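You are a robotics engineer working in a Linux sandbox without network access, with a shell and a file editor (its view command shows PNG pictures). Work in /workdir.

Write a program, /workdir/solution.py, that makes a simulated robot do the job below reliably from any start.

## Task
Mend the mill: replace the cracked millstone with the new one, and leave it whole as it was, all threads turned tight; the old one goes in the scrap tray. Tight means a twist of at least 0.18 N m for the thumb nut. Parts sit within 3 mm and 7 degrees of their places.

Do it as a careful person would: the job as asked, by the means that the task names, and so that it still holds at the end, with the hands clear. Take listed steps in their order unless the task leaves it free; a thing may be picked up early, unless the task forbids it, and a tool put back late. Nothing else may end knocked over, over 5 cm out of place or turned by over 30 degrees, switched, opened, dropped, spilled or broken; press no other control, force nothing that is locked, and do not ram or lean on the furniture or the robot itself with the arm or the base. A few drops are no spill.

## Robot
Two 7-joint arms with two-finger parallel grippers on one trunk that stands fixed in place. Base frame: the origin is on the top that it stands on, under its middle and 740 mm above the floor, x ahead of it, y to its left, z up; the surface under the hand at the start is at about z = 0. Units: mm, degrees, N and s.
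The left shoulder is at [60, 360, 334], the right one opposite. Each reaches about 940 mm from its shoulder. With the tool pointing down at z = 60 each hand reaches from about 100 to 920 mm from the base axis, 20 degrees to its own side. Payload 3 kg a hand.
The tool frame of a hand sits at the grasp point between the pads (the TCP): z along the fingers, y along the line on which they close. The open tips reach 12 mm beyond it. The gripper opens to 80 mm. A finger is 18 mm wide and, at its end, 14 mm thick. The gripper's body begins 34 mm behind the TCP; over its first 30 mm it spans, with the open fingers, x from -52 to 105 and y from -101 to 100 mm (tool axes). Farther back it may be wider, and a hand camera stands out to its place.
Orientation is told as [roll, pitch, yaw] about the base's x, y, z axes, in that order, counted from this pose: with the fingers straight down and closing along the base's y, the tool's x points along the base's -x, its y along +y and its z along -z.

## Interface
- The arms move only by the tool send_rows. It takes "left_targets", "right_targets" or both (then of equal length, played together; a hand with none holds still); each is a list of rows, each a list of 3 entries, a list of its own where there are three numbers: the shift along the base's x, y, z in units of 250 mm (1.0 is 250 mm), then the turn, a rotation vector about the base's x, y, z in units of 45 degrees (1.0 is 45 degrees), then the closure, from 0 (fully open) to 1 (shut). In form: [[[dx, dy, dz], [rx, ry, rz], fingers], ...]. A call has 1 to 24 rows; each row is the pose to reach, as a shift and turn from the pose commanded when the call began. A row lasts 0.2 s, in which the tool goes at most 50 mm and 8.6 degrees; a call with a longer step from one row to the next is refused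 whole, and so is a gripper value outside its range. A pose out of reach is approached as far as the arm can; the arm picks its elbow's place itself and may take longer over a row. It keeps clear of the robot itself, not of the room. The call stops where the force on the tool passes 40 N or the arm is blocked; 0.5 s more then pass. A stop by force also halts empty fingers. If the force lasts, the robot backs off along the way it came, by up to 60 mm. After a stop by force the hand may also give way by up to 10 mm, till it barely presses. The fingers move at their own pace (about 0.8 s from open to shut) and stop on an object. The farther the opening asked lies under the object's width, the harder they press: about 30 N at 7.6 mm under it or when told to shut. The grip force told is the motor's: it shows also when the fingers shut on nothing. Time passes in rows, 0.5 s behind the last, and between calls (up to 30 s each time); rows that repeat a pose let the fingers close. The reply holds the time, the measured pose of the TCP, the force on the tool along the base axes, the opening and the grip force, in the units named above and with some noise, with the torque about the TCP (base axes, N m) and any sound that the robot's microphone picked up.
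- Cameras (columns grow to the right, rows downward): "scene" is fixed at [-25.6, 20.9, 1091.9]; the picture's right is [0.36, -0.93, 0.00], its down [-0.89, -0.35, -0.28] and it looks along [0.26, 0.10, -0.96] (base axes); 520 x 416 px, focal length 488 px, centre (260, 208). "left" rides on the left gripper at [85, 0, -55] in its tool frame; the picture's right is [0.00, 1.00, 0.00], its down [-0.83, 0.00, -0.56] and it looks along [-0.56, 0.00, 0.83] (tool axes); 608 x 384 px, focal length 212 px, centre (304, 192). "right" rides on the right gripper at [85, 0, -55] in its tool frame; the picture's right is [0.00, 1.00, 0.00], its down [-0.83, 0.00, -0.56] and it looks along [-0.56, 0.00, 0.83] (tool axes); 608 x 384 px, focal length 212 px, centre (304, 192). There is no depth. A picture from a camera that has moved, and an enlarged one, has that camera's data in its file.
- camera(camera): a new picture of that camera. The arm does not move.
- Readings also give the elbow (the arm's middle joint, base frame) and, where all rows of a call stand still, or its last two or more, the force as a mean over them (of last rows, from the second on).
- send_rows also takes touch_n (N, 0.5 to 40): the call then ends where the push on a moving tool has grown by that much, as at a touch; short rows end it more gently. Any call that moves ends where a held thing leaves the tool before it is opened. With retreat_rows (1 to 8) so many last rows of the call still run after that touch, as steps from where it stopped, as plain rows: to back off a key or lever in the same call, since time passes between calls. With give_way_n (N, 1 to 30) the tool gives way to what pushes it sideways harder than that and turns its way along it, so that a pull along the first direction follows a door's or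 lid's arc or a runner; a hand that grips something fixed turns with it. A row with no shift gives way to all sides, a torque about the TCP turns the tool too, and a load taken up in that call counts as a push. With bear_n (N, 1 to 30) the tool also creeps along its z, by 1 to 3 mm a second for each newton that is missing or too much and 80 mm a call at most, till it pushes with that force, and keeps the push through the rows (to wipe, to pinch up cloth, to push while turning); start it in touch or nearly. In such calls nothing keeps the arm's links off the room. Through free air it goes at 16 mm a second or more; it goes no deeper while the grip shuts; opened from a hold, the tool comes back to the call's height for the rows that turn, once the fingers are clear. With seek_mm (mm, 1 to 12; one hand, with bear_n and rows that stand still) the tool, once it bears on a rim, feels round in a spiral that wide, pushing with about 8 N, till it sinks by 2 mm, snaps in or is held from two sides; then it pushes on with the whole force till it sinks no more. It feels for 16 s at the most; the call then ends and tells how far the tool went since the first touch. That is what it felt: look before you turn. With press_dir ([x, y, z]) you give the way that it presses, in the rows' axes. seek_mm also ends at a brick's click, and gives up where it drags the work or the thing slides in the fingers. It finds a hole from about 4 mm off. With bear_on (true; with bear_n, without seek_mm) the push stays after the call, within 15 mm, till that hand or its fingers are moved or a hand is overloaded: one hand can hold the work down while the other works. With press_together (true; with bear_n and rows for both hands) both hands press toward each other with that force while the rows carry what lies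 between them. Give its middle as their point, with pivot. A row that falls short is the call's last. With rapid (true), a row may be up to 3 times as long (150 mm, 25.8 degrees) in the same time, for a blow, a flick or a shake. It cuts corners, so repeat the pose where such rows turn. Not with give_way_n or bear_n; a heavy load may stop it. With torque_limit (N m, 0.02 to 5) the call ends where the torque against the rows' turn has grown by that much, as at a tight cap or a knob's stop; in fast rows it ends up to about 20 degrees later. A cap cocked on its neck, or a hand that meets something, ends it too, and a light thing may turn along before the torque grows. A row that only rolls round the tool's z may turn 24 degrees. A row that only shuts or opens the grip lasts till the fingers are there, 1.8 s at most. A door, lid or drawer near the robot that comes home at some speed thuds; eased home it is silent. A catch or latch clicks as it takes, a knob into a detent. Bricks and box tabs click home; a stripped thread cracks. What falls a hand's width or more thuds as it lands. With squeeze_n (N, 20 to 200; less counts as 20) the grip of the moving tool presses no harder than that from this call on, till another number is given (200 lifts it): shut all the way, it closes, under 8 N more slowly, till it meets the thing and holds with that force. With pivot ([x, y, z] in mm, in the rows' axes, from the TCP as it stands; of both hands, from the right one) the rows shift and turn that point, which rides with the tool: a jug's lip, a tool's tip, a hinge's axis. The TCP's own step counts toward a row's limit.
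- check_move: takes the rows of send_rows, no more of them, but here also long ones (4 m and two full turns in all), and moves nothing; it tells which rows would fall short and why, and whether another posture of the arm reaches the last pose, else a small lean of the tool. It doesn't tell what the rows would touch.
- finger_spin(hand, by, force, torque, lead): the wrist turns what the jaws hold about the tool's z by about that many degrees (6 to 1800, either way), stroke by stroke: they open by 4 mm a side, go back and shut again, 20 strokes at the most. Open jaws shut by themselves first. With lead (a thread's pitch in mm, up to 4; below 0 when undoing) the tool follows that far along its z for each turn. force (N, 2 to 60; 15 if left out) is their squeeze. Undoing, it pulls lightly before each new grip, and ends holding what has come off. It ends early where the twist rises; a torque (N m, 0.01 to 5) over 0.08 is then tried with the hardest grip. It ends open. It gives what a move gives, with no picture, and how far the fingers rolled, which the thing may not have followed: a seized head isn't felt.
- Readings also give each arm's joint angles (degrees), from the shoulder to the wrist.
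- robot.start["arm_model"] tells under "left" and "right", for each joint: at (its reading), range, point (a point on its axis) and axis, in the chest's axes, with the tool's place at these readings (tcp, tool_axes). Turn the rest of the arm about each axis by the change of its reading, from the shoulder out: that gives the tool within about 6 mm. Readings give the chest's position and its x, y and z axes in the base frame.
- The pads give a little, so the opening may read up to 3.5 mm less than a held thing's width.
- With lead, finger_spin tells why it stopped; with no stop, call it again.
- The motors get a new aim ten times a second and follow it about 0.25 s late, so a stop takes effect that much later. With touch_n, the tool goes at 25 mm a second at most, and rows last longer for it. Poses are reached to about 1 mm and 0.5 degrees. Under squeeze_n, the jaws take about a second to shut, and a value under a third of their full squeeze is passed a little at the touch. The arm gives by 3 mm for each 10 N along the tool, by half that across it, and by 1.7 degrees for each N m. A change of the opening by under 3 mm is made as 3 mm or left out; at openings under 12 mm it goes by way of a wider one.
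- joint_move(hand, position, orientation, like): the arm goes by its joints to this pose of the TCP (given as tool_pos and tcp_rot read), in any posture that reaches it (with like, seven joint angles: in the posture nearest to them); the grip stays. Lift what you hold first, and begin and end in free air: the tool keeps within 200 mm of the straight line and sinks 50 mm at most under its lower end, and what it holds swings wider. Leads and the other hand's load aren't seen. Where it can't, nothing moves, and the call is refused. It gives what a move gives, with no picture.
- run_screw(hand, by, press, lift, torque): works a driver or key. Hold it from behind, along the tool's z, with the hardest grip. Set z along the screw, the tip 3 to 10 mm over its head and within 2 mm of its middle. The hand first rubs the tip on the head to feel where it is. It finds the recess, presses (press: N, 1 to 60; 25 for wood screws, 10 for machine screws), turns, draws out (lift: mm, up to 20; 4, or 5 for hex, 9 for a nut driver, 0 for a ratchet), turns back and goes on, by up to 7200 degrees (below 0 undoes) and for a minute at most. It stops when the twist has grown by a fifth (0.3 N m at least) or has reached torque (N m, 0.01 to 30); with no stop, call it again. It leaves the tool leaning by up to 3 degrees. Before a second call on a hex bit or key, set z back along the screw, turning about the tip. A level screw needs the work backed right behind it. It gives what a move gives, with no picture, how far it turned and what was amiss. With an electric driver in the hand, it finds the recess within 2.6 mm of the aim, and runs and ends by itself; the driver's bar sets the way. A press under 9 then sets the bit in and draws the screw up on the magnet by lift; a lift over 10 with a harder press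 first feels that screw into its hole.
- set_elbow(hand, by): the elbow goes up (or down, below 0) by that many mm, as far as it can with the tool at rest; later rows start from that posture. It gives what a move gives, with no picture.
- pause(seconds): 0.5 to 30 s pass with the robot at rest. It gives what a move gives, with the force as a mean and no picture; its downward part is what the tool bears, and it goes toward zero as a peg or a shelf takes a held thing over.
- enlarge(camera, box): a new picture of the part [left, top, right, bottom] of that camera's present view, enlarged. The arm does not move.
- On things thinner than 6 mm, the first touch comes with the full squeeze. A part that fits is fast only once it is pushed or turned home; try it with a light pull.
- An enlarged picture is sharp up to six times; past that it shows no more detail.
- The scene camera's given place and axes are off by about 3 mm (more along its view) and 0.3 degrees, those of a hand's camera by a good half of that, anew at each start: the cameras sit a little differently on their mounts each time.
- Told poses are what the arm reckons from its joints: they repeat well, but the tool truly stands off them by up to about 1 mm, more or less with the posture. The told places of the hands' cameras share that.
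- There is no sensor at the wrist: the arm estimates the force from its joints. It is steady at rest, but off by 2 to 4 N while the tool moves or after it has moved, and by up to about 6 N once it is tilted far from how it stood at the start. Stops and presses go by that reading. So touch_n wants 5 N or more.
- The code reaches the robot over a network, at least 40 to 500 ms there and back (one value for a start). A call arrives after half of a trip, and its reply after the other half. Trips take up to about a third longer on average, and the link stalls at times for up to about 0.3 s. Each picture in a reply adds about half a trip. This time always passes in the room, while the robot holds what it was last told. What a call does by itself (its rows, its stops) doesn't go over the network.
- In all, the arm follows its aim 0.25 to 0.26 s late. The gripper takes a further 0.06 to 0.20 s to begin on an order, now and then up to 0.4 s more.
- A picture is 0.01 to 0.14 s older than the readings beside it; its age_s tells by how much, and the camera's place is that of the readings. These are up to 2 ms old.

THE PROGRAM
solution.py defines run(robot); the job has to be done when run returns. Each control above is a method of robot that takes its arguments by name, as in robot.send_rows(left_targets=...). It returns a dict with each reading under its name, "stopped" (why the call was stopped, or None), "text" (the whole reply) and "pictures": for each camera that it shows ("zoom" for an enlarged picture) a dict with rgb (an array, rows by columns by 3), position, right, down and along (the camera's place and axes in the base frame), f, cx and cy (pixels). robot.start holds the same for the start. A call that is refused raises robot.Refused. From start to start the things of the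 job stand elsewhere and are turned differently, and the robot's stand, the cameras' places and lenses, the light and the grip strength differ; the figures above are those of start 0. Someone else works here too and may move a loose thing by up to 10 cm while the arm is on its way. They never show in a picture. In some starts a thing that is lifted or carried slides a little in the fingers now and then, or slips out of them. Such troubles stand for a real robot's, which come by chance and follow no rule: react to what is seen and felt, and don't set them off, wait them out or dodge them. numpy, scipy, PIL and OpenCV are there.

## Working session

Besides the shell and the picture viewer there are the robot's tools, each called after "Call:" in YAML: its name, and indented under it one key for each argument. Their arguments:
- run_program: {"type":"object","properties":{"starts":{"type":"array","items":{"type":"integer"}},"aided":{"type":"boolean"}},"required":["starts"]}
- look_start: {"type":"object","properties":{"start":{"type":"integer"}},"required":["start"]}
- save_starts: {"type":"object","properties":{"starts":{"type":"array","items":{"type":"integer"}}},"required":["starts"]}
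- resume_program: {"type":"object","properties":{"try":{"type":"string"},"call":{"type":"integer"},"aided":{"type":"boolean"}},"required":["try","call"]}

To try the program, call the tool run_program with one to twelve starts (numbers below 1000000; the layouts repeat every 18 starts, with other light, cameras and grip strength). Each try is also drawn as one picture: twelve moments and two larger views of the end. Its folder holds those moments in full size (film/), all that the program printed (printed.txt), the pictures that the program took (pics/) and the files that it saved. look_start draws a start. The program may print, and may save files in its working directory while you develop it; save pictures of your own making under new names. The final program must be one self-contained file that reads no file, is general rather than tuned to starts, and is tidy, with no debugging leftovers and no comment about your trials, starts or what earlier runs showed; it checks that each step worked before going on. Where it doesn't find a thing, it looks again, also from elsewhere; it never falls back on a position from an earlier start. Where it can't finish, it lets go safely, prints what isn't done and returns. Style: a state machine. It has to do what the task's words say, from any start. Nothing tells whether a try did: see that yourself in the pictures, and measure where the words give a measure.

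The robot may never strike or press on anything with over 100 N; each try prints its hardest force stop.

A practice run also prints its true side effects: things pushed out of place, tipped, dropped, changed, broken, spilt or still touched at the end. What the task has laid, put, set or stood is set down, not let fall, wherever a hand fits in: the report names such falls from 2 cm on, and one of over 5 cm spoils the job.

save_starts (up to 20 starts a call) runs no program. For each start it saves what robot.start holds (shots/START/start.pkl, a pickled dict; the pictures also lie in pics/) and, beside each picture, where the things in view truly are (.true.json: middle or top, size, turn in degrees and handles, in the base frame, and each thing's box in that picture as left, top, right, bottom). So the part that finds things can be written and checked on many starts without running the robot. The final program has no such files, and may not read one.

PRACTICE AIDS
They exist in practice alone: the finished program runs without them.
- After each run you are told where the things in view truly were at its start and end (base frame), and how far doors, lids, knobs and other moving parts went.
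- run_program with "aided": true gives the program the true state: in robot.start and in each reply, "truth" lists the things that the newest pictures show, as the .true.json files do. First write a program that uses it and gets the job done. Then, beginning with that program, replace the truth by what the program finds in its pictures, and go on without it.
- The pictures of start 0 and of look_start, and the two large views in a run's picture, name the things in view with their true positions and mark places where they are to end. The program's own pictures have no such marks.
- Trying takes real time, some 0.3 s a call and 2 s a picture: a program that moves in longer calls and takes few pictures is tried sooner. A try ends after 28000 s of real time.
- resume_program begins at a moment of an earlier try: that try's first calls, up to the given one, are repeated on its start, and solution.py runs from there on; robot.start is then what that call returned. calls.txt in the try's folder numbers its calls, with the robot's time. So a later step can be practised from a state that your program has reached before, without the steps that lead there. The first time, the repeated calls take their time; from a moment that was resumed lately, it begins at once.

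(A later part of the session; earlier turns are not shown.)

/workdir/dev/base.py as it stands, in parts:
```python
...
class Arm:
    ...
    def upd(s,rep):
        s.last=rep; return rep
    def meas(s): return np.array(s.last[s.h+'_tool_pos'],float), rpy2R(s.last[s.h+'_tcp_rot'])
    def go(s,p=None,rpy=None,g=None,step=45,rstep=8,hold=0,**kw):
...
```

Call:
run_program:
  starts: [0]
  aided: true

```text
start 0: the program ran to its end; ended at 17 s after 18 calls; force stops 0; side effects: none; picture: runs/002_start0/film.png
truly, at the start (base frame, mm): new millstone middle [283.0, 387.0, 8.0], turned 24.0 degrees; runner stone middle [360.0, 100.0, 107.0], turned -90.0 degrees; mill crank middle [360.0, 61.0, 142.0], turned -90.0 degrees; thumb nut middle [360.0, 100.0, 145.0], turned -90.0 degrees; cracked millstone middle [360.0, 100.0, 72.0], turned -90.0 degrees; scrap tray top [243.0, -90.0, 4.0], turned -70.0 degrees; leaflet middle [599.0, 467.0, 133.0], turned -86.0 degrees; poppy seed mill middle [348.0, 100.0, 75.0], turned -90.0 degrees
truly, at the end (base frame, mm): new millstone middle [283.0, 387.0, 8.0], turned 24.0 degrees; runner stone middle [360.0, 100.0, 107.0], turned -90.0 degrees; mill crank middle [360.0, 61.0, 142.0], turned -90.0 degrees; thumb nut middle [360.0, 100.0, 145.0], turned -90.0 degrees; cracked millstone middle [360.0, 100.0, 72.0], turned -90.0 degrees; scrap tray top [243.0, -90.0, 4.0], turned -70.0 degrees; poppy seed mill middle [348.0, 100.0, 75.0], turned -90.0 degrees; leaflet middle [599.0, 467.0, 133.0], turned -86.0 degrees; scrap tray middle [243.0, -90.0, 15.0], turned -70.0 degrees
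'size': [30.0, 30.0, 22.0], 'yaw': -90.0, 'tilt': 0, 'foot_top_z': [134.0, 156.0]}, {'name': 'cracked millstone', 'centre': [360.0, 100.0, 72.0], 'size': [58.0, 58.0, 16.0], 'yaw': -90.0, 'tilt': 0, 'foot_top_z': [64.0, 80.0]}, {'name': 'scrap tray', 'top': [243.0, -90.0, 4.0], 'size': [134.0, 104.0], 'yaw': -70.0}, {'name': 'leaflet', 'centre': [599.0, 467.0, 133.0], 'size': [420.0, 193.0, 265.0], 'yaw': -86.0, 'tilt': 0, 'foot_top_z': [0.0, 265.0]}, {'name': 'poppy seed mill', 'centre': [348.0, 100.0, 75.0], 'size': [142.0, 166.0, 150.0], 'yaw': -90.0, 'tilt': 0, 'foot_top_z': [0.0, 150.0]}]
time: 1.9
left_tool_pos: [399.7, 440.0, 331.0]
left_tcp_rot: [-0.1, -30.2, -0.2]
left_contact_force: [-2.2, -2.0, -0.3]
left_moment: [0.11, -0.33, 0.25]
left_width: 80.0
left_grip_force: 0.2
left_joint angles: [-3.7, -53.9, -14.9, 173.0, -7.7, 30.8, -10.4]
left_elbow: [-149.1, 368.0, 584.9]
right_tool_pos: [558.4, -38.8, 373.7]
right_tcp_rot: [0.0, -0.1, 0.0]
right_contact_force: [0.1, 0.4, 0.2]
right_moment: [-0.08, -0.05, -0.01]
right_width: 80.0
right_grip_force: 0.1
right_joint angles: [27.9, 6.3, 5.2, 104.5, -0.6, 69.2, 33.2]
right_elbow: [159.0, -299.0, 638.9]
left joints allow a turn about the tool's z of: [240.0, -180.0]
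chest position: [0.1, -0.0, 334.2]
chest axes: [[1.0, 0.0, 0.0], [0.0, 1.0, 0.0], [0.0, 0.0, 1.0]]
dict_keys(['stopped', 'text', 'time', 'left_tool_pos', 'left_tcp_rot', 'left_contact_force', 'left_moment', 'left_width', 'left_grip_force', 'left_joint angles', 'left_elbow', 'right_tool_pos', 'right_tcp_rot', 'right_contact_force', 'right_moment', 'right_width', 'right_grip_force', 'right_joint angles', 'right_elbow', "left joints allow a turn about the tool's z of", 'chest position', 'chest axes', 'truth', 'pictures']) dict_keys([])
time: 10.4
left_tool_pos: [289.7, 100.1, 150.1]
left_tcp_rot: [0.0, -20.0, 0.1]
left_contact_force: [0.8, -1.2, 2.0]
left_moment: [0.13, 0.11, 0.1]
left_width: 80.0
left_grip_force: 0.0
left_joint angles: [7.4, -21.3, 51.9, 173.0, -2.5, 9.9, 61.3]
left_elbow: [-14.9, 303.8, 647.2]
right_tool_pos: [558.3, -38.9, 373.4]
right_tcp_rot: [0.0, 0.0, 0.0]
right_contact_force: [0.1, 0.2, 0.6]
right_moment: [0.01, 0.02, -0.02]
right_width: 80.0
right_grip_force: 0.1
right_joint angles: [27.9, 6.3, 5.2, 104.5, -0.6, 69.3, 33.2]
right_elbow: [159.0, -299.0, 638.9]
left joints allow a turn about the tool's z of: [310.0, -110.0]
chest position: [0.1, -0.0, 334.2]
chest axes: [[1.0, 0.0, 0.0], [0.0, 1.0, 0.0], [0.0, 0.0, 1.0]]
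```

```bash
cd /workdir; ls -R runs/002_start0; cat runs/002_start0/calls.txt; cat runs/002_start0/pics/*zoom.json | head -c 800
```

```text
runs/002_start0:
calls.txt
film
film.png
pics
printed.txt
solution.py

runs/002_start0/film:
00_0s.png
01_0s.png
02_7s.png
03_7s.png
04_7s.png
05_7s.png
06_13s.png
07_13s.png
08_13s.png
09_13s.png
10_17s.png
11_17s.png

runs/002_start0/pics:
000_left.json
000_left.png
000_right.json
000_right.png
000_scene.json
000_scene.png
001_zoom.json
001_zoom.png
003_left.json
003_left.png
004_zoom.json
004_zoom.png
005_zoom.json
005_zoom.png
006_zoom.json
006_zoom.png
007_zoom.json
007_zoom.png
011_left.json
011_left.png
012_zoom.json
012_zoom.png
014_left.json
014_left.png
015_zoom.json
015_zoom.png
019_left.json
019_left.png
020_zoom.json
020_zoom.png
1 0.2 s enlarge
2 1.9 s send_rows
3 2.2 s camera
4 2.7 s enlarge
5 3.1 s enlarge
6 3.6 s enlarge
7 4.1 s enlarge
8 6.6 s send_rows
9 8.0 s send_rows
10 8.3 s camera
11 8.8 s enlarge
12 10.4 s send_rows
13 10.7 s camera
14 11.1 s enlarge
15 12.8 s send_rows
16 15.5 s send_rows
17 15.8 s camera
18 16.2 s enlarge
{"position": [316.0, 376.1, 502.3], "right": [-0.001, 1.0, 0.0008], "down": [0.8266, 0.0004, 0.5628], "along": [0.5628, 0.0013, -0.8266], "f": 536.7, "cx": 162.1, "cy": 159.1, "age_s": 0.123}{"position": [298.2, 439.0, 335.7], "right": [0.0027, 1.0, 0.0004], "down": [0.4333, -0.0015, 0.9012], "along": [0.9012, -0.0022, -0.4333], "f": 581.1, "cx": 561.8, "cy": 471.8, "age_s": 0.122}{"position": [298.2, 439.0, 335.7], "right": [0.0028, 1.0, 0.0004], "down": [0.4335, -0.0015, 0.9011], "along": [0.9011, -0.0023, -0.4335], "f": 581.1, "cx": 40.7, "cy": 471.8, "age_s": 0.116}{"position": [298.2, 439.0, 335.7], "right": [0.0028, 1.0, 0.0003], "down": [0.4334, -0.0015, 0.9011], "along": [0.9011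, -0.0024, -0.4335], "f": 581.1, "cx": 561.8, "cy": 170.1, "age_s": 0.119}{"position": [298.2, 439.0, 335
```

View /workdir/runs/002_start0/pics/001_zoom.png

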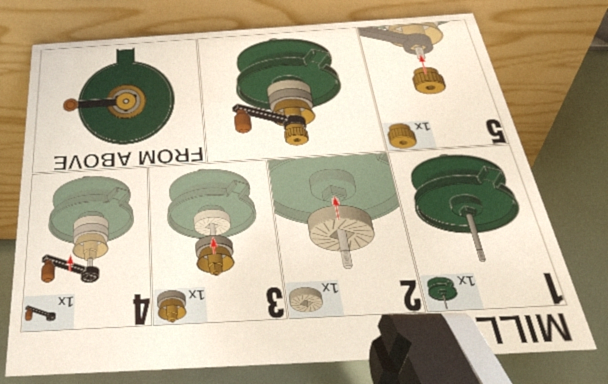

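View /workdir/runs/002_start0/pics/003_left.png

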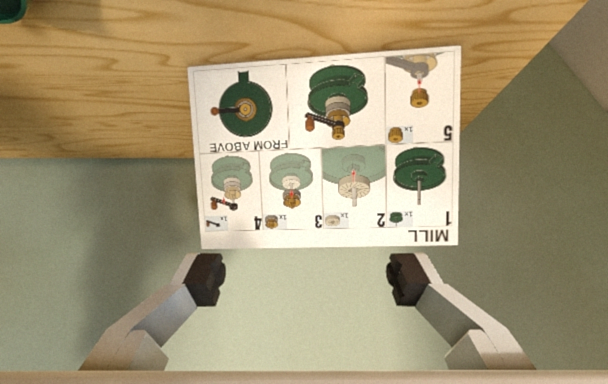

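```bash
cd /workdir; cat > dev/mont.py <<'E'
import sys,cv2,numpy as np
def mont(files,cols=2,out='m.png',w=None):
    ims=[cv2.imread(f) if isinstance(f,str) else f for f in files]
    if w: ims=[cv2.resize(i,(w,int(i.shape[0]*w/i.shape[1])),interpolation=cv2.INTER_AREA if i.shape[1]>w else cv2.INTER_CUBIC) for i in ims]
    H=max(i.shape[0] for i in ims); W=max(i.shape[1] for i in ims)
    rows=(len(ims)+cols-1)//cols
    o=np.zeros((rows*H,cols*W,3),np.uint8)
    for k,i in enumerate(ims):
        o[k//cols*H:k//cols*H+i.shape[0],k%cols*W:k%cols*W+i.shape[1]]=i
    cv2.imwrite(out,o)
if __name__=='__main__':
    mont(sys.argv[2:],int(sys.argv[1]))
E
cd runs/002_start0/pics; python3 /workdir/dev/mont.py 2 004_zoom.png 005_zoom.png 006_zoom.png 007_zoom.png; mv m.png /workdir/m0.png;  python3 /workdir/dev/mont.py 2 011_left.png 012_zoom.png 014_left.png 015_zoom.png 019_left.png 020_zoom.png; mv m.png /workdir/m1.png
```

```text
(no output)
```

View /workdir/m0.png

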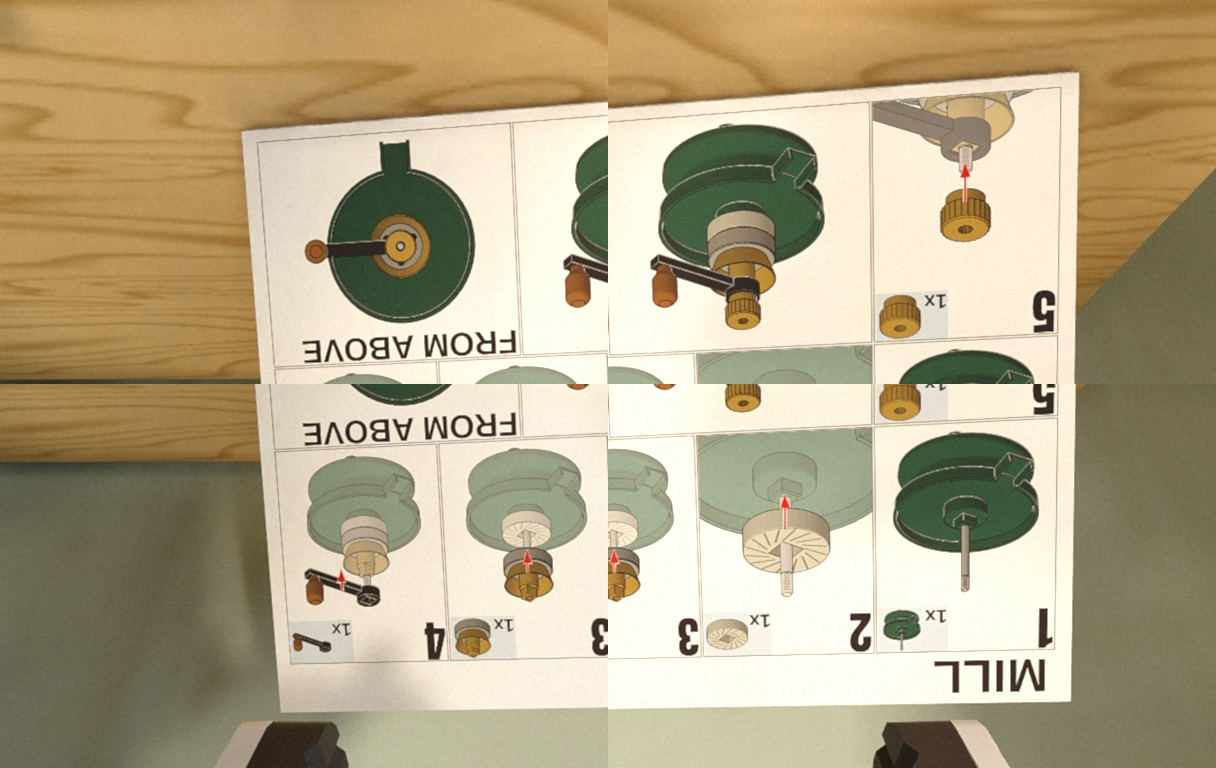

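View /workdir/m1.png

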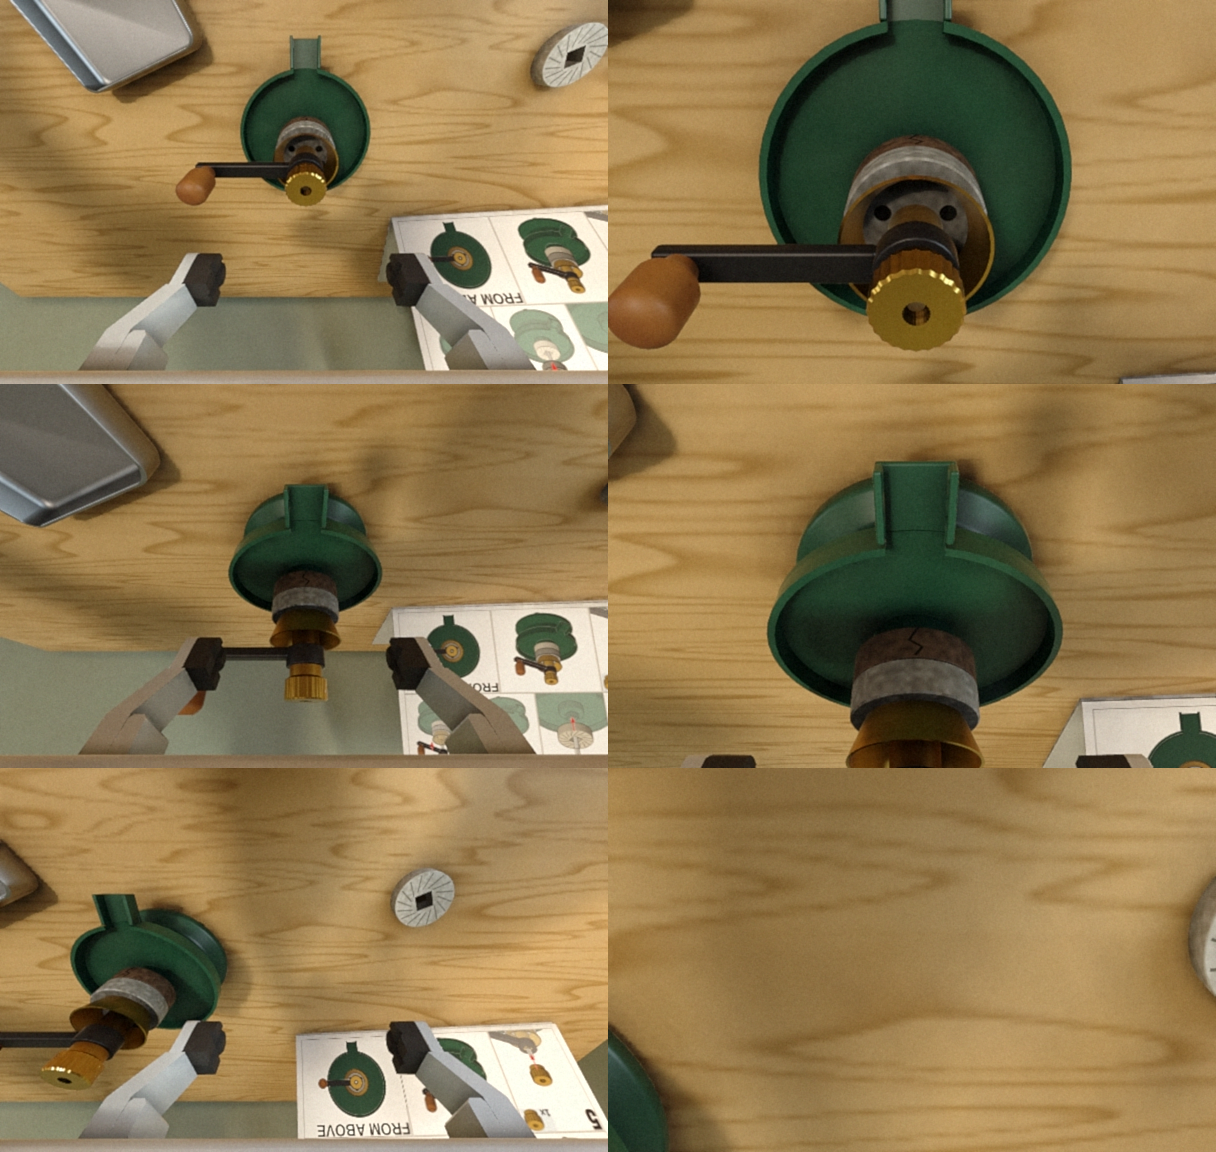

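```bash
cd /workdir; cat runs/002_start0/pics/019_left.json; echo; grep -n STOP runs/002_start0/printed.txt
```

```text
{"position": [210.8, 263.0, 230.8], "right": [-0.0018, 1.0, 0.0015], "down": [0.8271, 0.0007, 0.562], "along": [0.562, 0.0023, -0.8271], "f": 211.9, "cx": 304.0, "cy": 192.0, "age_s": 0.11}
```

View /workdir/runs/002_start0/film.png

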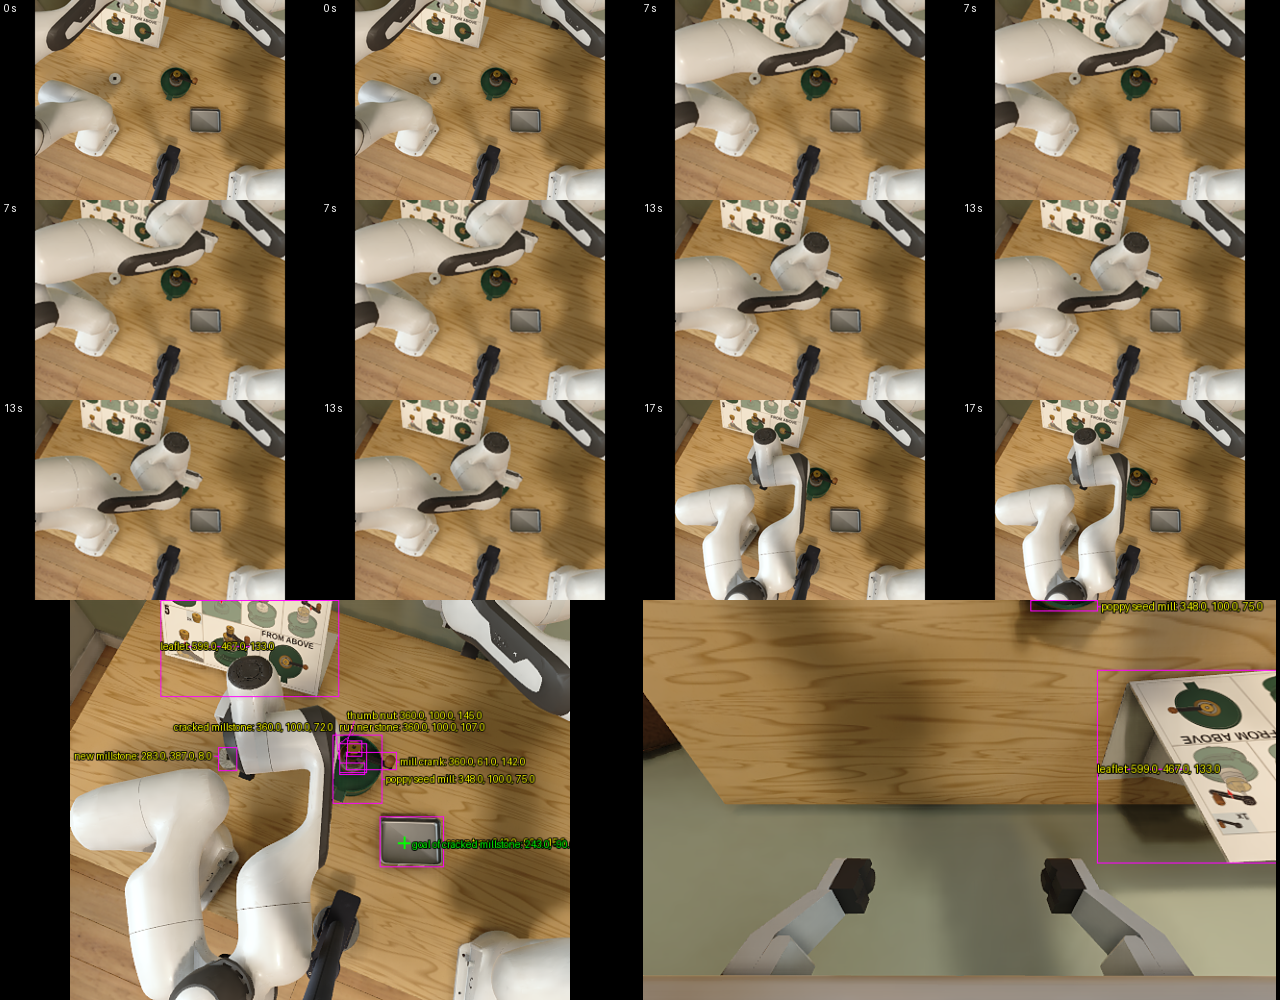

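```bash
cd /workdir; cat dev/base.py > solution.py; cat >> solution.py <<'E'
def proj(pic,P):
    d=np.array(P,float)-pic['position']; z=d@pic['along']
    return np.array([pic['cx']+pic['f']*(d@pic['right'])/z, pic['cy']+pic['f']*(d@pic['down'])/z])
def zoom(robot,cam,P,half):
    pic=robot.camera(camera=cam)['pictures'][cam]
    c=proj(pic,P); r=pic['f']*half/((np.array(P)-pic['position'])@pic['along'])
    H,W=pic['rgb'].shape[:2]
    b=[int(max(0,c[0]-r*W/H)),int(max(0,c[1]-r)),int(min(W,c[0]+r*W/H)),int(min(H,c[1]+r))]
    rep=robot.enlarge(camera=cam,box=b)
    print(cam,b,rep['left_tool_pos'],rep['left_tcp_rot'],rep['right_tool_pos'],rep['right_tcp_rot'])
    return rep
def run(robot):
    L=Arm(robot,'left'); R=Arm(robot,'right')
    R.go([450,-200,400],[0,0,60])
    R.go([450,-200,400],[0,-56,90])
    L.go([430,200,330],[0,0,0])
    zoom(robot,'right',[410,200,390],110)
    zoom(robot,'right',[430,200,345],50)
    zoom(robot,'right',[410,200,480],250)
    L.go([450,200,330],[0,0,-90])
    zoom(robot,'right',[450,200,390],110)
    L.go(g=0.6,hold=4)
    zoom(robot,'right',[450,200,345],50)
    L.go([430,400,430],[0,0,0],g=0)
    R.go([360,-120,200],[0,-40,90])
    R.go([360,-60,150],[0,-45,90])
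    zoom(robot,'right',[360,100,80],100)
    zoom(robot,'right',[360,100,115],55)
    zoom(robot,'right',[360,100,45],55)
E
```

```text
(no output)
```

Call:
run_program:
  starts: [0]
  aided: true

```text
start 0: the program crashed; ended at 8 s after 5 calls; force stops 0; side effects: none; picture: runs/003_start0/film.png
truly, at the start (base frame, mm): new millstone middle [283.0, 387.0, 8.0], turned 24.0 degrees; runner stone middle [360.0, 100.0, 107.0], turned -90.0 degrees; mill crank middle [360.0, 61.0, 142.0], turned -90.0 degrees; thumb nut middle [360.0, 100.0, 145.0], turned -90.0 degrees; cracked millstone middle [360.0, 100.0, 72.0], turned -90.0 degrees; scrap tray top [243.0, -90.0, 4.0], turned -70.0 degrees; leaflet middle [599.0, 467.0, 133.0], turned -86.0 degrees; poppy seed mill middle [348.0, 100.0, 75.0], turned -90.0 degrees
truly, at the end (base frame, mm): new millstone middle [283.0, 387.0, 8.0], turned 24.0 degrees; runner stone middle [360.0, 100.0, 107.0], turned -90.0 degrees; mill crank middle [360.0, 61.0, 142.0], turned -90.0 degrees; thumb nut middle [360.0, 100.0, 145.0], turned -90.0 degrees; cracked millstone middle [360.0, 100.0, 72.0], turned -90.0 degrees; scrap tray top [243.0, -90.0, 4.0], turned -70.0 degrees; poppy seed mill middle [348.0, 100.0, 75.0], turned -90.0 degrees; leaflet middle [599.0, 467.0, 133.0], turned -86.0 degrees
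Traceback (most recent call last):
  File "solution.py", line 45, in run
    zoom(robot,'right',[410,200,390],110)
    ~~~~^^^^^^^^^^^^^^^^^^^^^^^^^^^^^^^^^
  File "solution.py", line 38, in zoom
    print(cam,b,rep['left_tool_pos'],rep['left_tcp_rot'],rep['right_tool_pos'],rep['right_tcp_rot'])
                ~~~^^^^^^^^^^^^^^^^^
KeyError: 'left_tool_pos'
```

```bash
cd /workdir; sed -i "s/    print(cam,b,rep\['left_tool_pos'\].*/    print(cam,b,list(rep.keys()),rep['text'][:200])/" solution.py; sed -i "s/        s.last=rep; return rep/        s.last=rep; print(s.h,rep[s.h+'_tool_pos'],rep[s.h+'_tcp_rot'],rep[s.h+'_joint angles'],rep[s.h+'_width']); return rep/" solution.py dev/base.py; sed -n '/^def proj/,/^    return rep/p' solution.py >> dev/base.py; tail -12 dev/base.py
```

```text
        if t['name']==name: return t
def proj(pic,P):
    d=np.array(P,float)-pic['position']; z=d@pic['along']
    return np.array([pic['cx']+pic['f']*(d@pic['right'])/z, pic['cy']+pic['f']*(d@pic['down'])/z])
def zoom(robot,cam,P,half):
    pic=robot.camera(camera=cam)['pictures'][cam]
    c=proj(pic,P); r=pic['f']*half/((np.array(P)-pic['position'])@pic['along'])
    H,W=pic['rgb'].shape[:2]
    b=[int(max(0,c[0]-r*W/H)),int(max(0,c[1]-r)),int(min(W,c[0]+r*W/H)),int(min(H,c[1]+r))]
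    rep=robot.enlarge(camera=cam,box=b)
    print(cam,b,list(rep.keys()),rep['text'][:200])
    return rep
```

Call:
run_program:
  starts: [0]
  aided: true

```text
start 0: the program ran to its end; ended at 26 s after 24 calls; force stops 0; side effects: none; picture: runs/004_start0/film.png
truly, at the start (base frame, mm): new millstone middle [283.0, 387.0, 8.0], turned 24.0 degrees; runner stone middle [360.0, 100.0, 107.0], turned -90.0 degrees; mill crank middle [360.0, 61.0, 142.0], turned -90.0 degrees; thumb nut middle [360.0, 100.0, 145.0], turned -90.0 degrees; cracked millstone middle [360.0, 100.0, 72.0], turned -90.0 degrees; scrap tray top [243.0, -90.0, 4.0], turned -70.0 degrees; leaflet middle [599.0, 467.0, 133.0], turned -86.0 degrees; poppy seed mill middle [348.0, 100.0, 75.0], turned -90.0 degrees
truly, at the end (base frame, mm): new millstone middle [283.0, 387.0, 8.0], turned 24.0 degrees; runner stone middle [360.0, 100.0, 107.0], turned -90.0 degrees; mill crank middle [360.0, 61.0, 142.0], turned -90.0 degrees; thumb nut middle [360.0, 100.0, 145.0], turned -90.0 degrees; cracked millstone middle [360.0, 100.0, 72.0], turned -90.0 degrees; scrap tray top [243.0, -90.0, 4.0], turned -70.0 degrees; scrap tray middle [243.0, -90.0, 15.0], turned -70.0 degrees; poppy seed mill middle [348.0, 100.0, 75.0], turned -90.0 degrees; leaflet middle [599.0, 467.0, 133.0], turned -86.0 degrees
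right [449.3, -200.7, 399.4] [0.3, -0.1, 60.1] [26.2, -24.7, -3.5, 133.9, -1.3, 70.8, -36.7] 80.0
right [450.2, -199.7, 400.2] [-0.3, -56.0, 90.4] [48.9, -36.9, -40.1, 147.5, 39.5, 55.2, -99.4] 80.0
left [429.9, 199.1, 330.3] [0.2, 0.1, 0.1] [9.6, -25.7, 13.0, 144.5, 6.2, 60.9, 18.5] 80.0
right [246, 157, 395, 251] ['stopped', 'text', '4.08 times; it has an f, cx and cy of its own', 'truth', 'pictures'] 4.08 times; it has an f, cx and cy of its own
right [278, 163, 346, 206] ['stopped', 'text', '8.93 times; it has an f, cx and cy of its own', 'truth', 'pictures'] 8.93 times; it has an f, cx and cy of its own
right [151, 135, 490, 350] ['stopped', 'text', '1.79 times; it has an f, cx and cy of its own', 'truth', 'pictures'] 1.79 times; it has an f, cx and cy of its own
left [450.1, 200.0, 329.8] [0.0, -0.1, -90.1] [23.6, -21.7, -1.3, 141.8, -0.5, 59.9, -67.4] 80.0
right [229, 157, 378, 251] ['stopped', 'text', '4.08 times; it has an f, cx and cy of its own', 'truth', 'pictures'] 4.08 times; it has an f, cx and cy of its own
left [450.1, 200.0, 329.7] [0.0, -0.1, -90.1] [23.7, -21.7, -1.3, 141.8, -0.5, 59.8, -67.4] 32.2
right [269, 163, 337, 206] ['stopped', 'text', '8.93 times; it has an f, cx and cy of its own', 'truth', 'pictures'] 8.93 times; it has an f, cx and cy of its own
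left [430.2, 399.7, 430.0] [0.0, 0.1, 0.1] [-3.3, -34.0, -2.2, 136.8, -1.3, 77.3, -4.8] 79.8
right [360.0, -120.0, 199.4] [0.1, -39.9, 90.0] [68.0, -22.0, -35.9, 164.9, 63.5, 23.1, -115.9] 80.0
right [360.4, -60.1, 150.6] [-0.3, -45.2, 90.2] [81.9, -2.3, -42.4, 155.2, 99.1, 32.3, -142.4] 80.0
right [176, 111, 431, 272] ['stopped', 'text', '2.38 times; it has an f, cx and cy of its own', 'truth', 'pictures'] 2.38 times; it has an f, cx and cy of its own
right [232, 175, 375, 266] ['stopped', 'text', '4.22 times; it has an f, cx and cy of its own', 'truth', 'pictures'] 4.22 times; it has an f, cx and cy of its own
right [235, 122, 372, 208] ['stopped', 'text', '4.44 times; it has an f, cx and cy of its own', 'truth', 'pictures'] 4.44 times; it has an f, cx and cy of its own
```

```bash
cd /workdir; cat > dev/util.py <<'E'
import json,cv2,numpy as np,glob,sys
sys.path.insert(0,'/workdir/dev')
from mont import mont
def load(f):
    f=f.replace('.png','').replace('.json','')
    d=json.load(open(f+'.json'))
    d={k:(np.array(v,float) if isinstance(v,list) else v) for k,v in d.items()}
    d['rgb']=cv2.imread(f+'.png')[:,:,::-1].copy()
    return d
def proj(pic,P):
    d=np.asarray(P,float)-pic['position']; z=d@pic['along']
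    return np.stack([pic['cx']+pic['f']*(d@pic['right'])/z, pic['cy']+pic['f']*(d@pic['down'])/z],-1)
def rect(pic,O,U,V,ur,vr,s=4,grid=10,off=-0.5,gain=1.0):
    u=np.arange(ur[0],ur[1],1/s); v=np.arange(vr[1],vr[0],-1/s)
    P=np.array(O,float)+u[None,:,None]*np.array(U,float)+v[:,None,None]*np.array(V,float)
    q=(proj(pic,P)+off).astype(np.float32)
    im=cv2.remap(pic['rgb'][:,:,::-1],q[...,0],q[...,1],cv2.INTER_CUBIC)
    if gain!=1: im=(255*(im/255.)**(1/gain)).astype(np.uint8)
    o=im.copy()
    if grid:
        for a in range(int(np.ceil(ur[0]/grid))*grid,ur[1],grid):
            x=int(round((a-ur[0])*s)); cv2.line(o,(x,0),(x,o.shape[0]),(255,255,0),1)
        for a in range(int(np.ceil(vr[0]/grid))*grid,vr[1],grid):
            y=int(round((vr[1]-a)*s)); cv2.line(o,(0,y),(o.shape[1],y),(255,255,0),1)
        o=cv2.addWeighted(o,.3,im,.7,0)
        st=grid if grid*s>=35 else 2*grid
        for a in range(int(np.ceil(ur[0]/st))*st,ur[1],st): cv2.putText(o,str(a),(int((a-ur[0])*s)-8,10),0,.35,(0,0,255),1)
        for a in range(int(np.ceil(vr[0]/st))*st,vr[1],st): cv2.putText(o,str(a),(0,int((vr[1]-a)*s)+4),0,.35,(0,0,255),1)
    return o
E
ls runs/004_start0/pics/*zoom.png; python3 - <<'E'
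import sys; sys.path.insert(0,'dev')
from util import *
fs=sorted(glob.glob('runs/004_start0/pics/*zoom.png'))
P=[load(f) for f in fs]
a=rect(P[0],[429.9,199.1,330.3],[1,0,0],[0,0,1],(-130,90),(-30,170),3)
b=rect(P[2],[429.9,199.1,330.3],[1,0,0],[0,0,1],(-220,220),(-30,370),1.5,20)
c=rect(P[3],[450,200,330],[1,0,0],[0,0,1],(-110,110),(-30,170),3)
d=rect(P[4],[450,200,330],[1,0,0],[0,0,1],(-55,55),(-30,70),6)
mont([a,b,c,d],2,'m0.png')
a=rect(P[5],[360,100,0],[1,0,0],[0,0,1],(-110,90),(-30,170),4)
b=rect(P[6],[360,100,0],[1,0,0],[0,0,1],(-50,50),(60,160),8,gain=1.6)
mont([a,b],2,'m1.png')
print(P[5]['position'])
E
```

```text
runs/004_start0/pics/006_zoom.png
runs/004_start0/pics/008_zoom.png
runs/004_start0/pics/010_zoom.png
runs/004_start0/pics/014_zoom.png
runs/004_start0/pics/017_zoom.png
runs/004_start0/pics/023_zoom.png
runs/004_start0/pics/025_zoom.png
runs/004_start0/pics/028_zoom.png
[ 360.  -159.3  127.3]
```

View /workdir/m0.png

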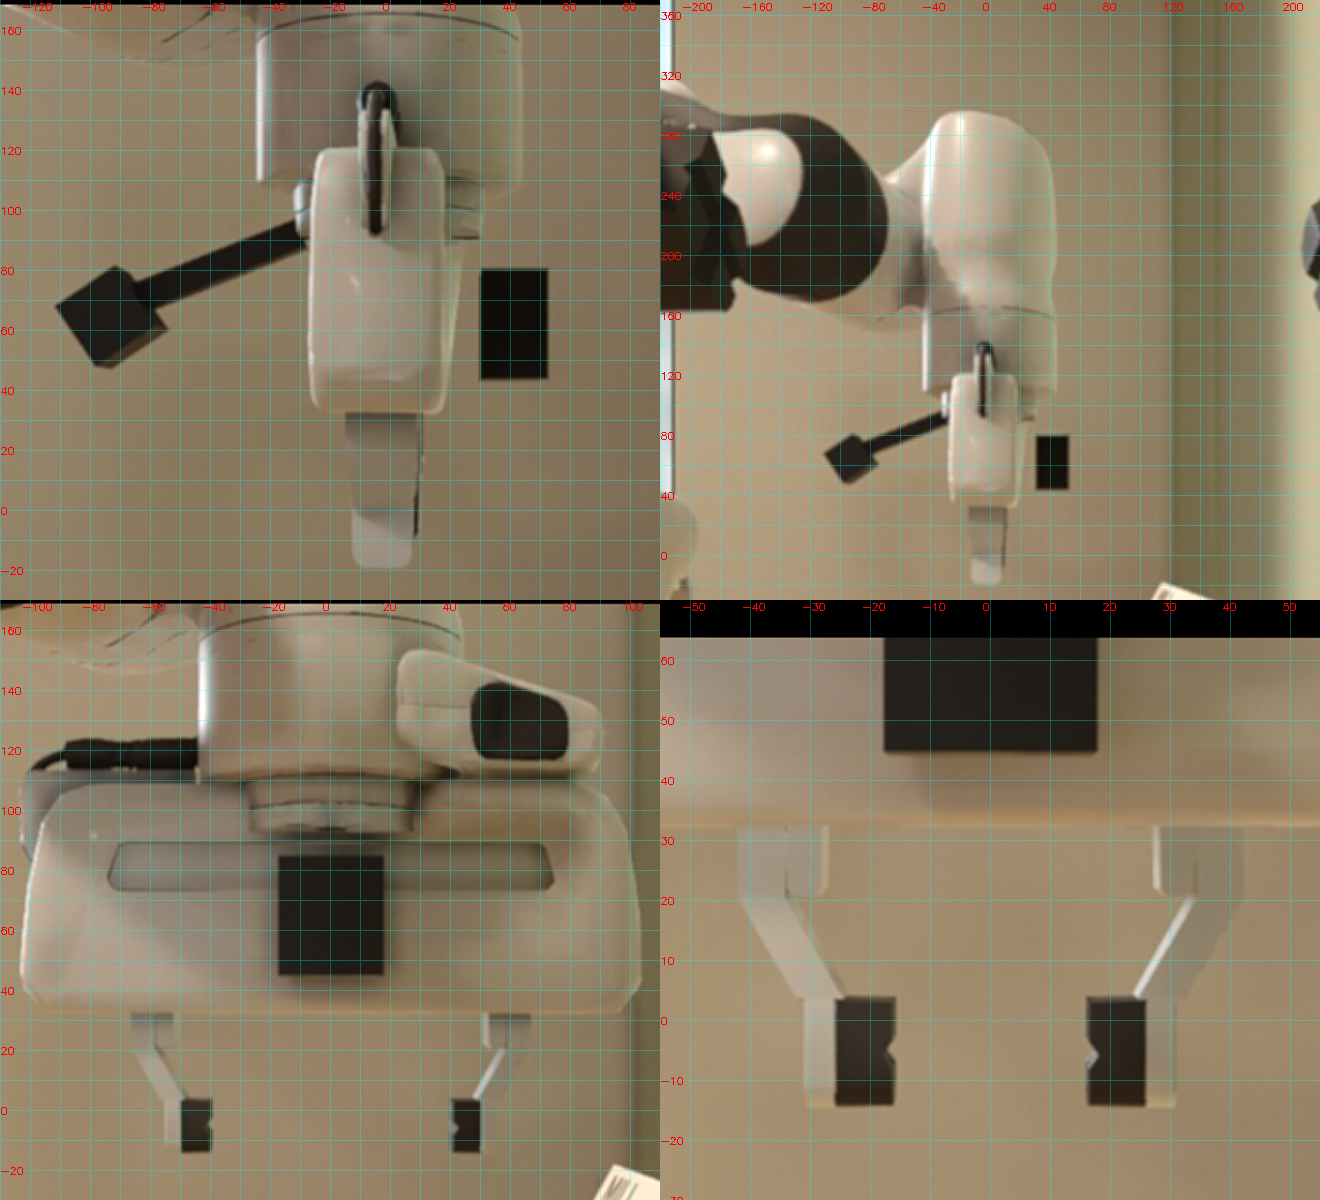

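View /workdir/m1.png

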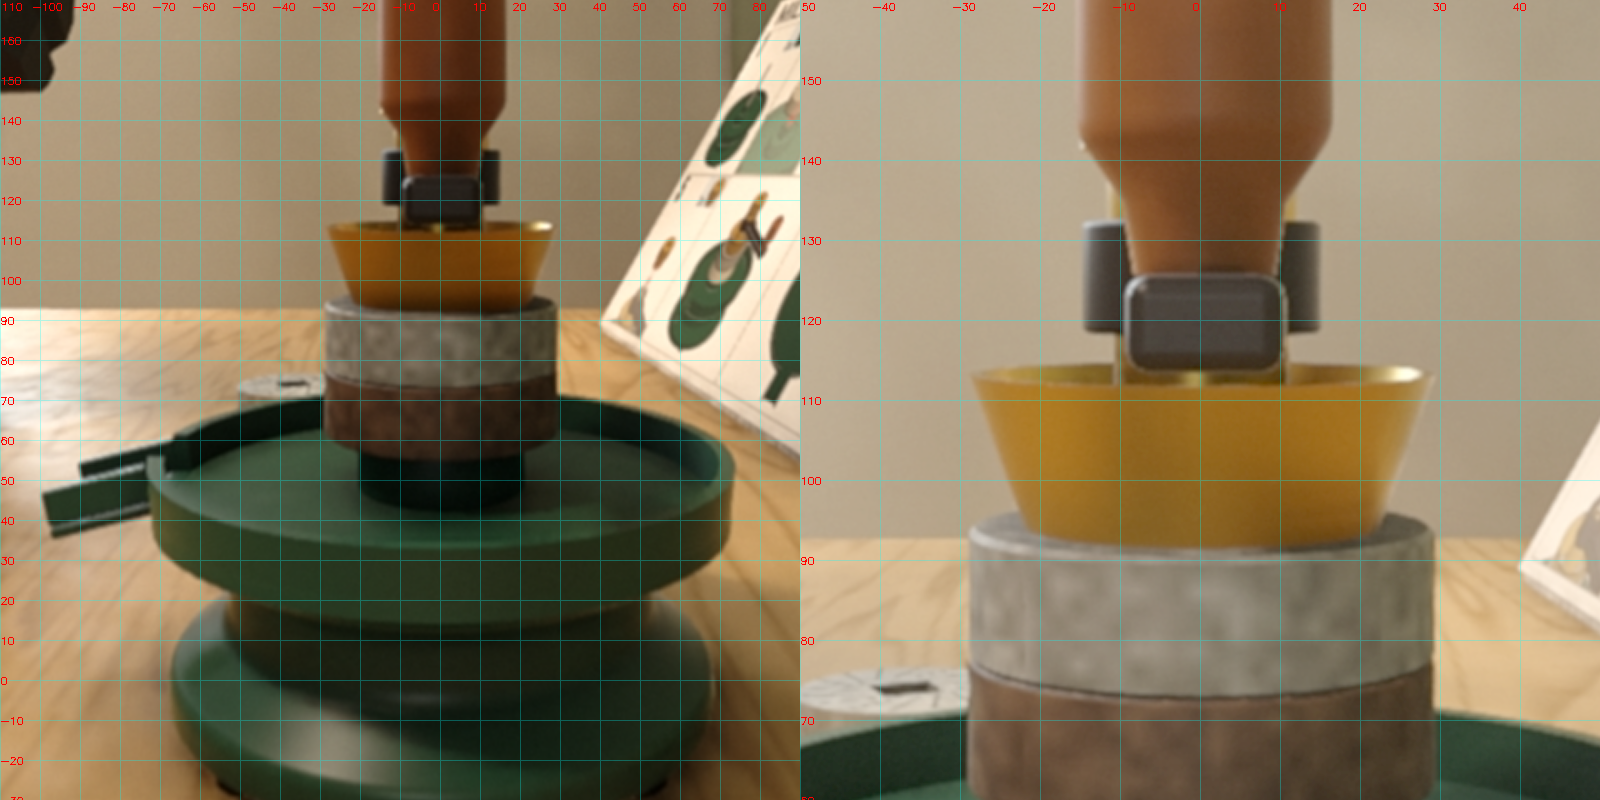

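```bash
cd /workdir; cat >> dev/base.py <<'E'
def brief(rep,h='right'):
    keep=[l for l in rep['text'].split('\n') if not l.startswith(('left' if h=='right' else 'right','chest',h+'_elbow'))]
    print(' | '.join(keep))
def tr(robot,cam='right',names=('thumb nut','mill crank','runner stone','cracked millstone','new millstone','poppy seed mill')):
    rep=robot.camera(camera=cam)
    print('   TRUTH',[(t['name'][:7],t.get('centre'),t['yaw'],t.get('tilt')) for t in rep['truth'] if t['name'] in names])
E
cat dev/base.py > solution.py; cat >> solution.py <<'E'
def run(robot):
    L=Arm(robot,'left'); R=Arm(robot,'right')
    L.go([420,480,450],[0,0,0])
    R.go([360,100,260],[0,0,57])
    R.go([360,100,200],g=0.45)
    R.go([360,100,155],step=15,hold=2)
    tr(robot)
    for i in range(7):
        rep=robot.finger_spin(hand='right',by=-360,force=30,lead=-1.5)
        brief(rep); tr(robot)
        if rep['right_width']<31: break
E
```

```text
(no output)
```

Call:
run_program:
  starts: [0]
  aided: true

```text
start 0: the program ran to its end; ended at 199 s after 17 calls; force stops 0; side effects: mill nut is still touched; picture: runs/005_start0/film.png
truly, at the start (base frame, mm): new millstone middle [283.0, 387.0, 8.0], turned 24.0 degrees; runner stone middle [360.0, 100.0, 107.0], turned -90.0 degrees; mill crank middle [360.0, 61.0, 142.0], turned -90.0 degrees; thumb nut middle [360.0, 100.0, 145.0], turned -90.0 degrees; cracked millstone middle [360.0, 100.0, 72.0], turned -90.0 degrees; scrap tray top [243.0, -90.0, 4.0], turned -70.0 degrees; leaflet middle [599.0, 467.0, 133.0], turned -86.0 degrees; poppy seed mill middle [348.0, 100.0, 75.0], turned -90.0 degrees
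truly, at the end (base frame, mm): new millstone middle [283.0, 387.0, 8.0], turned 24.0 degrees; runner stone middle [360.0, 100.0, 107.0], turned -90.0 degrees; mill crank middle [360.0, 60.0, 140.0], turned -90.0 degrees; thumb nut middle [359.0, 100.0, 157.0], turned -83.0 degrees; cracked millstone middle [360.0, 100.0, 72.0], turned -90.0 degrees; scrap tray top [243.0, -90.0, 4.0], turned -70.0 degrees; poppy seed mill middle [348.0, 100.0, 75.0], turned -90.0 degrees; scrap tray middle [243.0, -90.0, 15.0], turned -70.0 degrees; leaflet middle [599.0, 467.0, 133.0], turned -86.0 degrees
tcp_rot: [0.4, -0.6, -122.1] | right_contact_force: [0.7, -0.4, -0.5] | right_mean force: [0.73, -0.26, -0.46] | right_moment: [-0.01, 0.19, 0.1] | right_width: 45.5 | right_grip_force: 0.0 | right_joint angles: [4.0, 25.0, 53.4, 125.6, -30.1, 43.6, -160.3] | fingers rolled: -360.0 | strokes: 3
   TRUTH [('new mil', [283.0, 387.0, 8.0], 24.0, 0), ('runner ', [360.0, 100.0, 107.0], -90.0, 0), ('mill cr', [360.0, 60.0, 140.0], -90.0, 3), ('thumb n', [360.0, 100.0, 149.0], -88.0, 0), ('cracked', [360.0, 100.0, 72.0], -90.0, 0), ('poppy s', [348.0, 100.0, 75.0], -90.0, 0)]
time: 133.3 | right_tool_pos: [359.6, 99.8, 160.7] | right_tcp_rot: [0.7, -0.7, -122.3] | right_contact_force: [-0.3, -0.7, -0.8] | right_mean force: [-0.23, -0.72, -0.63] | right_moment: [0.07, -0.01, 0.01] | right_width: 45.5 | right_grip_force: 0.2 | right_joint angles: [3.3, 25.3, 54.3, 125.4, -31.0, 44.3, -159.4] | fingers rolled: -360.0 | strokes: 3
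   TRUTH [('new mil', [283.0, 387.0, 8.0], 24.0, 0), ('runner ', [360.0, 100.0, 107.0], -90.0, 0), ('mill cr', [360.0, 60.0, 140.0], -90.0, 3), ('thumb n', [360.0, 100.0, 150.0], -87.0, 0), ('cracked', [360.0, 100.0, 72.0], -90.0, 0), ('poppy s', [348.0, 100.0, 75.0], -90.0, 0)]
time: 166.8 | right_tool_pos: [359.7, 99.7, 162.6] | right_tcp_rot: [1.1, -0.7, -122.1] | right_contact_force: [1.0, -0.6, -0.7] | right_mean force: [0.88, -0.66, -0.63] | right_moment: [0.04, 0.3, -0.09] | right_width: 45.4 | right_grip_force: 0.1 | right_joint angles: [3.1, 25.2, 54.8, 125.3, -31.4, 44.8, -159.2] | fingers rolled: -360.0 | strokes: 3
   TRUTH [('new mil', [283.0, 387.0, 8.0], 24.0, 0), ('runner ', [360.0, 100.0, 107.0], -90.0, 0), ('mill cr', [360.0, 60.0, 140.0], -90.0, 3), ('thumb n', [360.0, 100.0, 151.0], -86.0, 0), ('cracked', [360.0, 100.0, 72.0], -90.0, 0), ('poppy s', [348.0, 100.0, 75.0], -90.0, 0)]
time: 198.3 | right_tool_pos: [359.3, 99.7, 168.9] | right_tcp_rot: [1.2, -0.6, -121.9] | right_contact_force: [0.2, -0.2, -1.2] | right_moment: [-0.05, 0.1, 0.07] | right_width: 29.2 | right_grip_force: 29.9 | right_joint angles: [2.2, 24.5, 55.8, 125.3, -30.7, 45.3, -159.7] | fingers rolled: -360.0 | strokes: 3 | stopped: it has come off its thread and is still held
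   TRUTH [('new mil', [283.0, 387.0, 8.0], 24.0, 0), ('runner ', [360.0, 100.0, 107.0], -90.0, 0), ('mill cr', [360.0, 60.0, 140.0], -90.0, 3), ('thumb n', [359.0, 100.0, 157.0], -83.0, 0), ('cracked', [360.0, 100.0, 72.0], -90.0, 0), ('poppy s', [348.0, 100.0, 75.0], -90.0, 0)]
```

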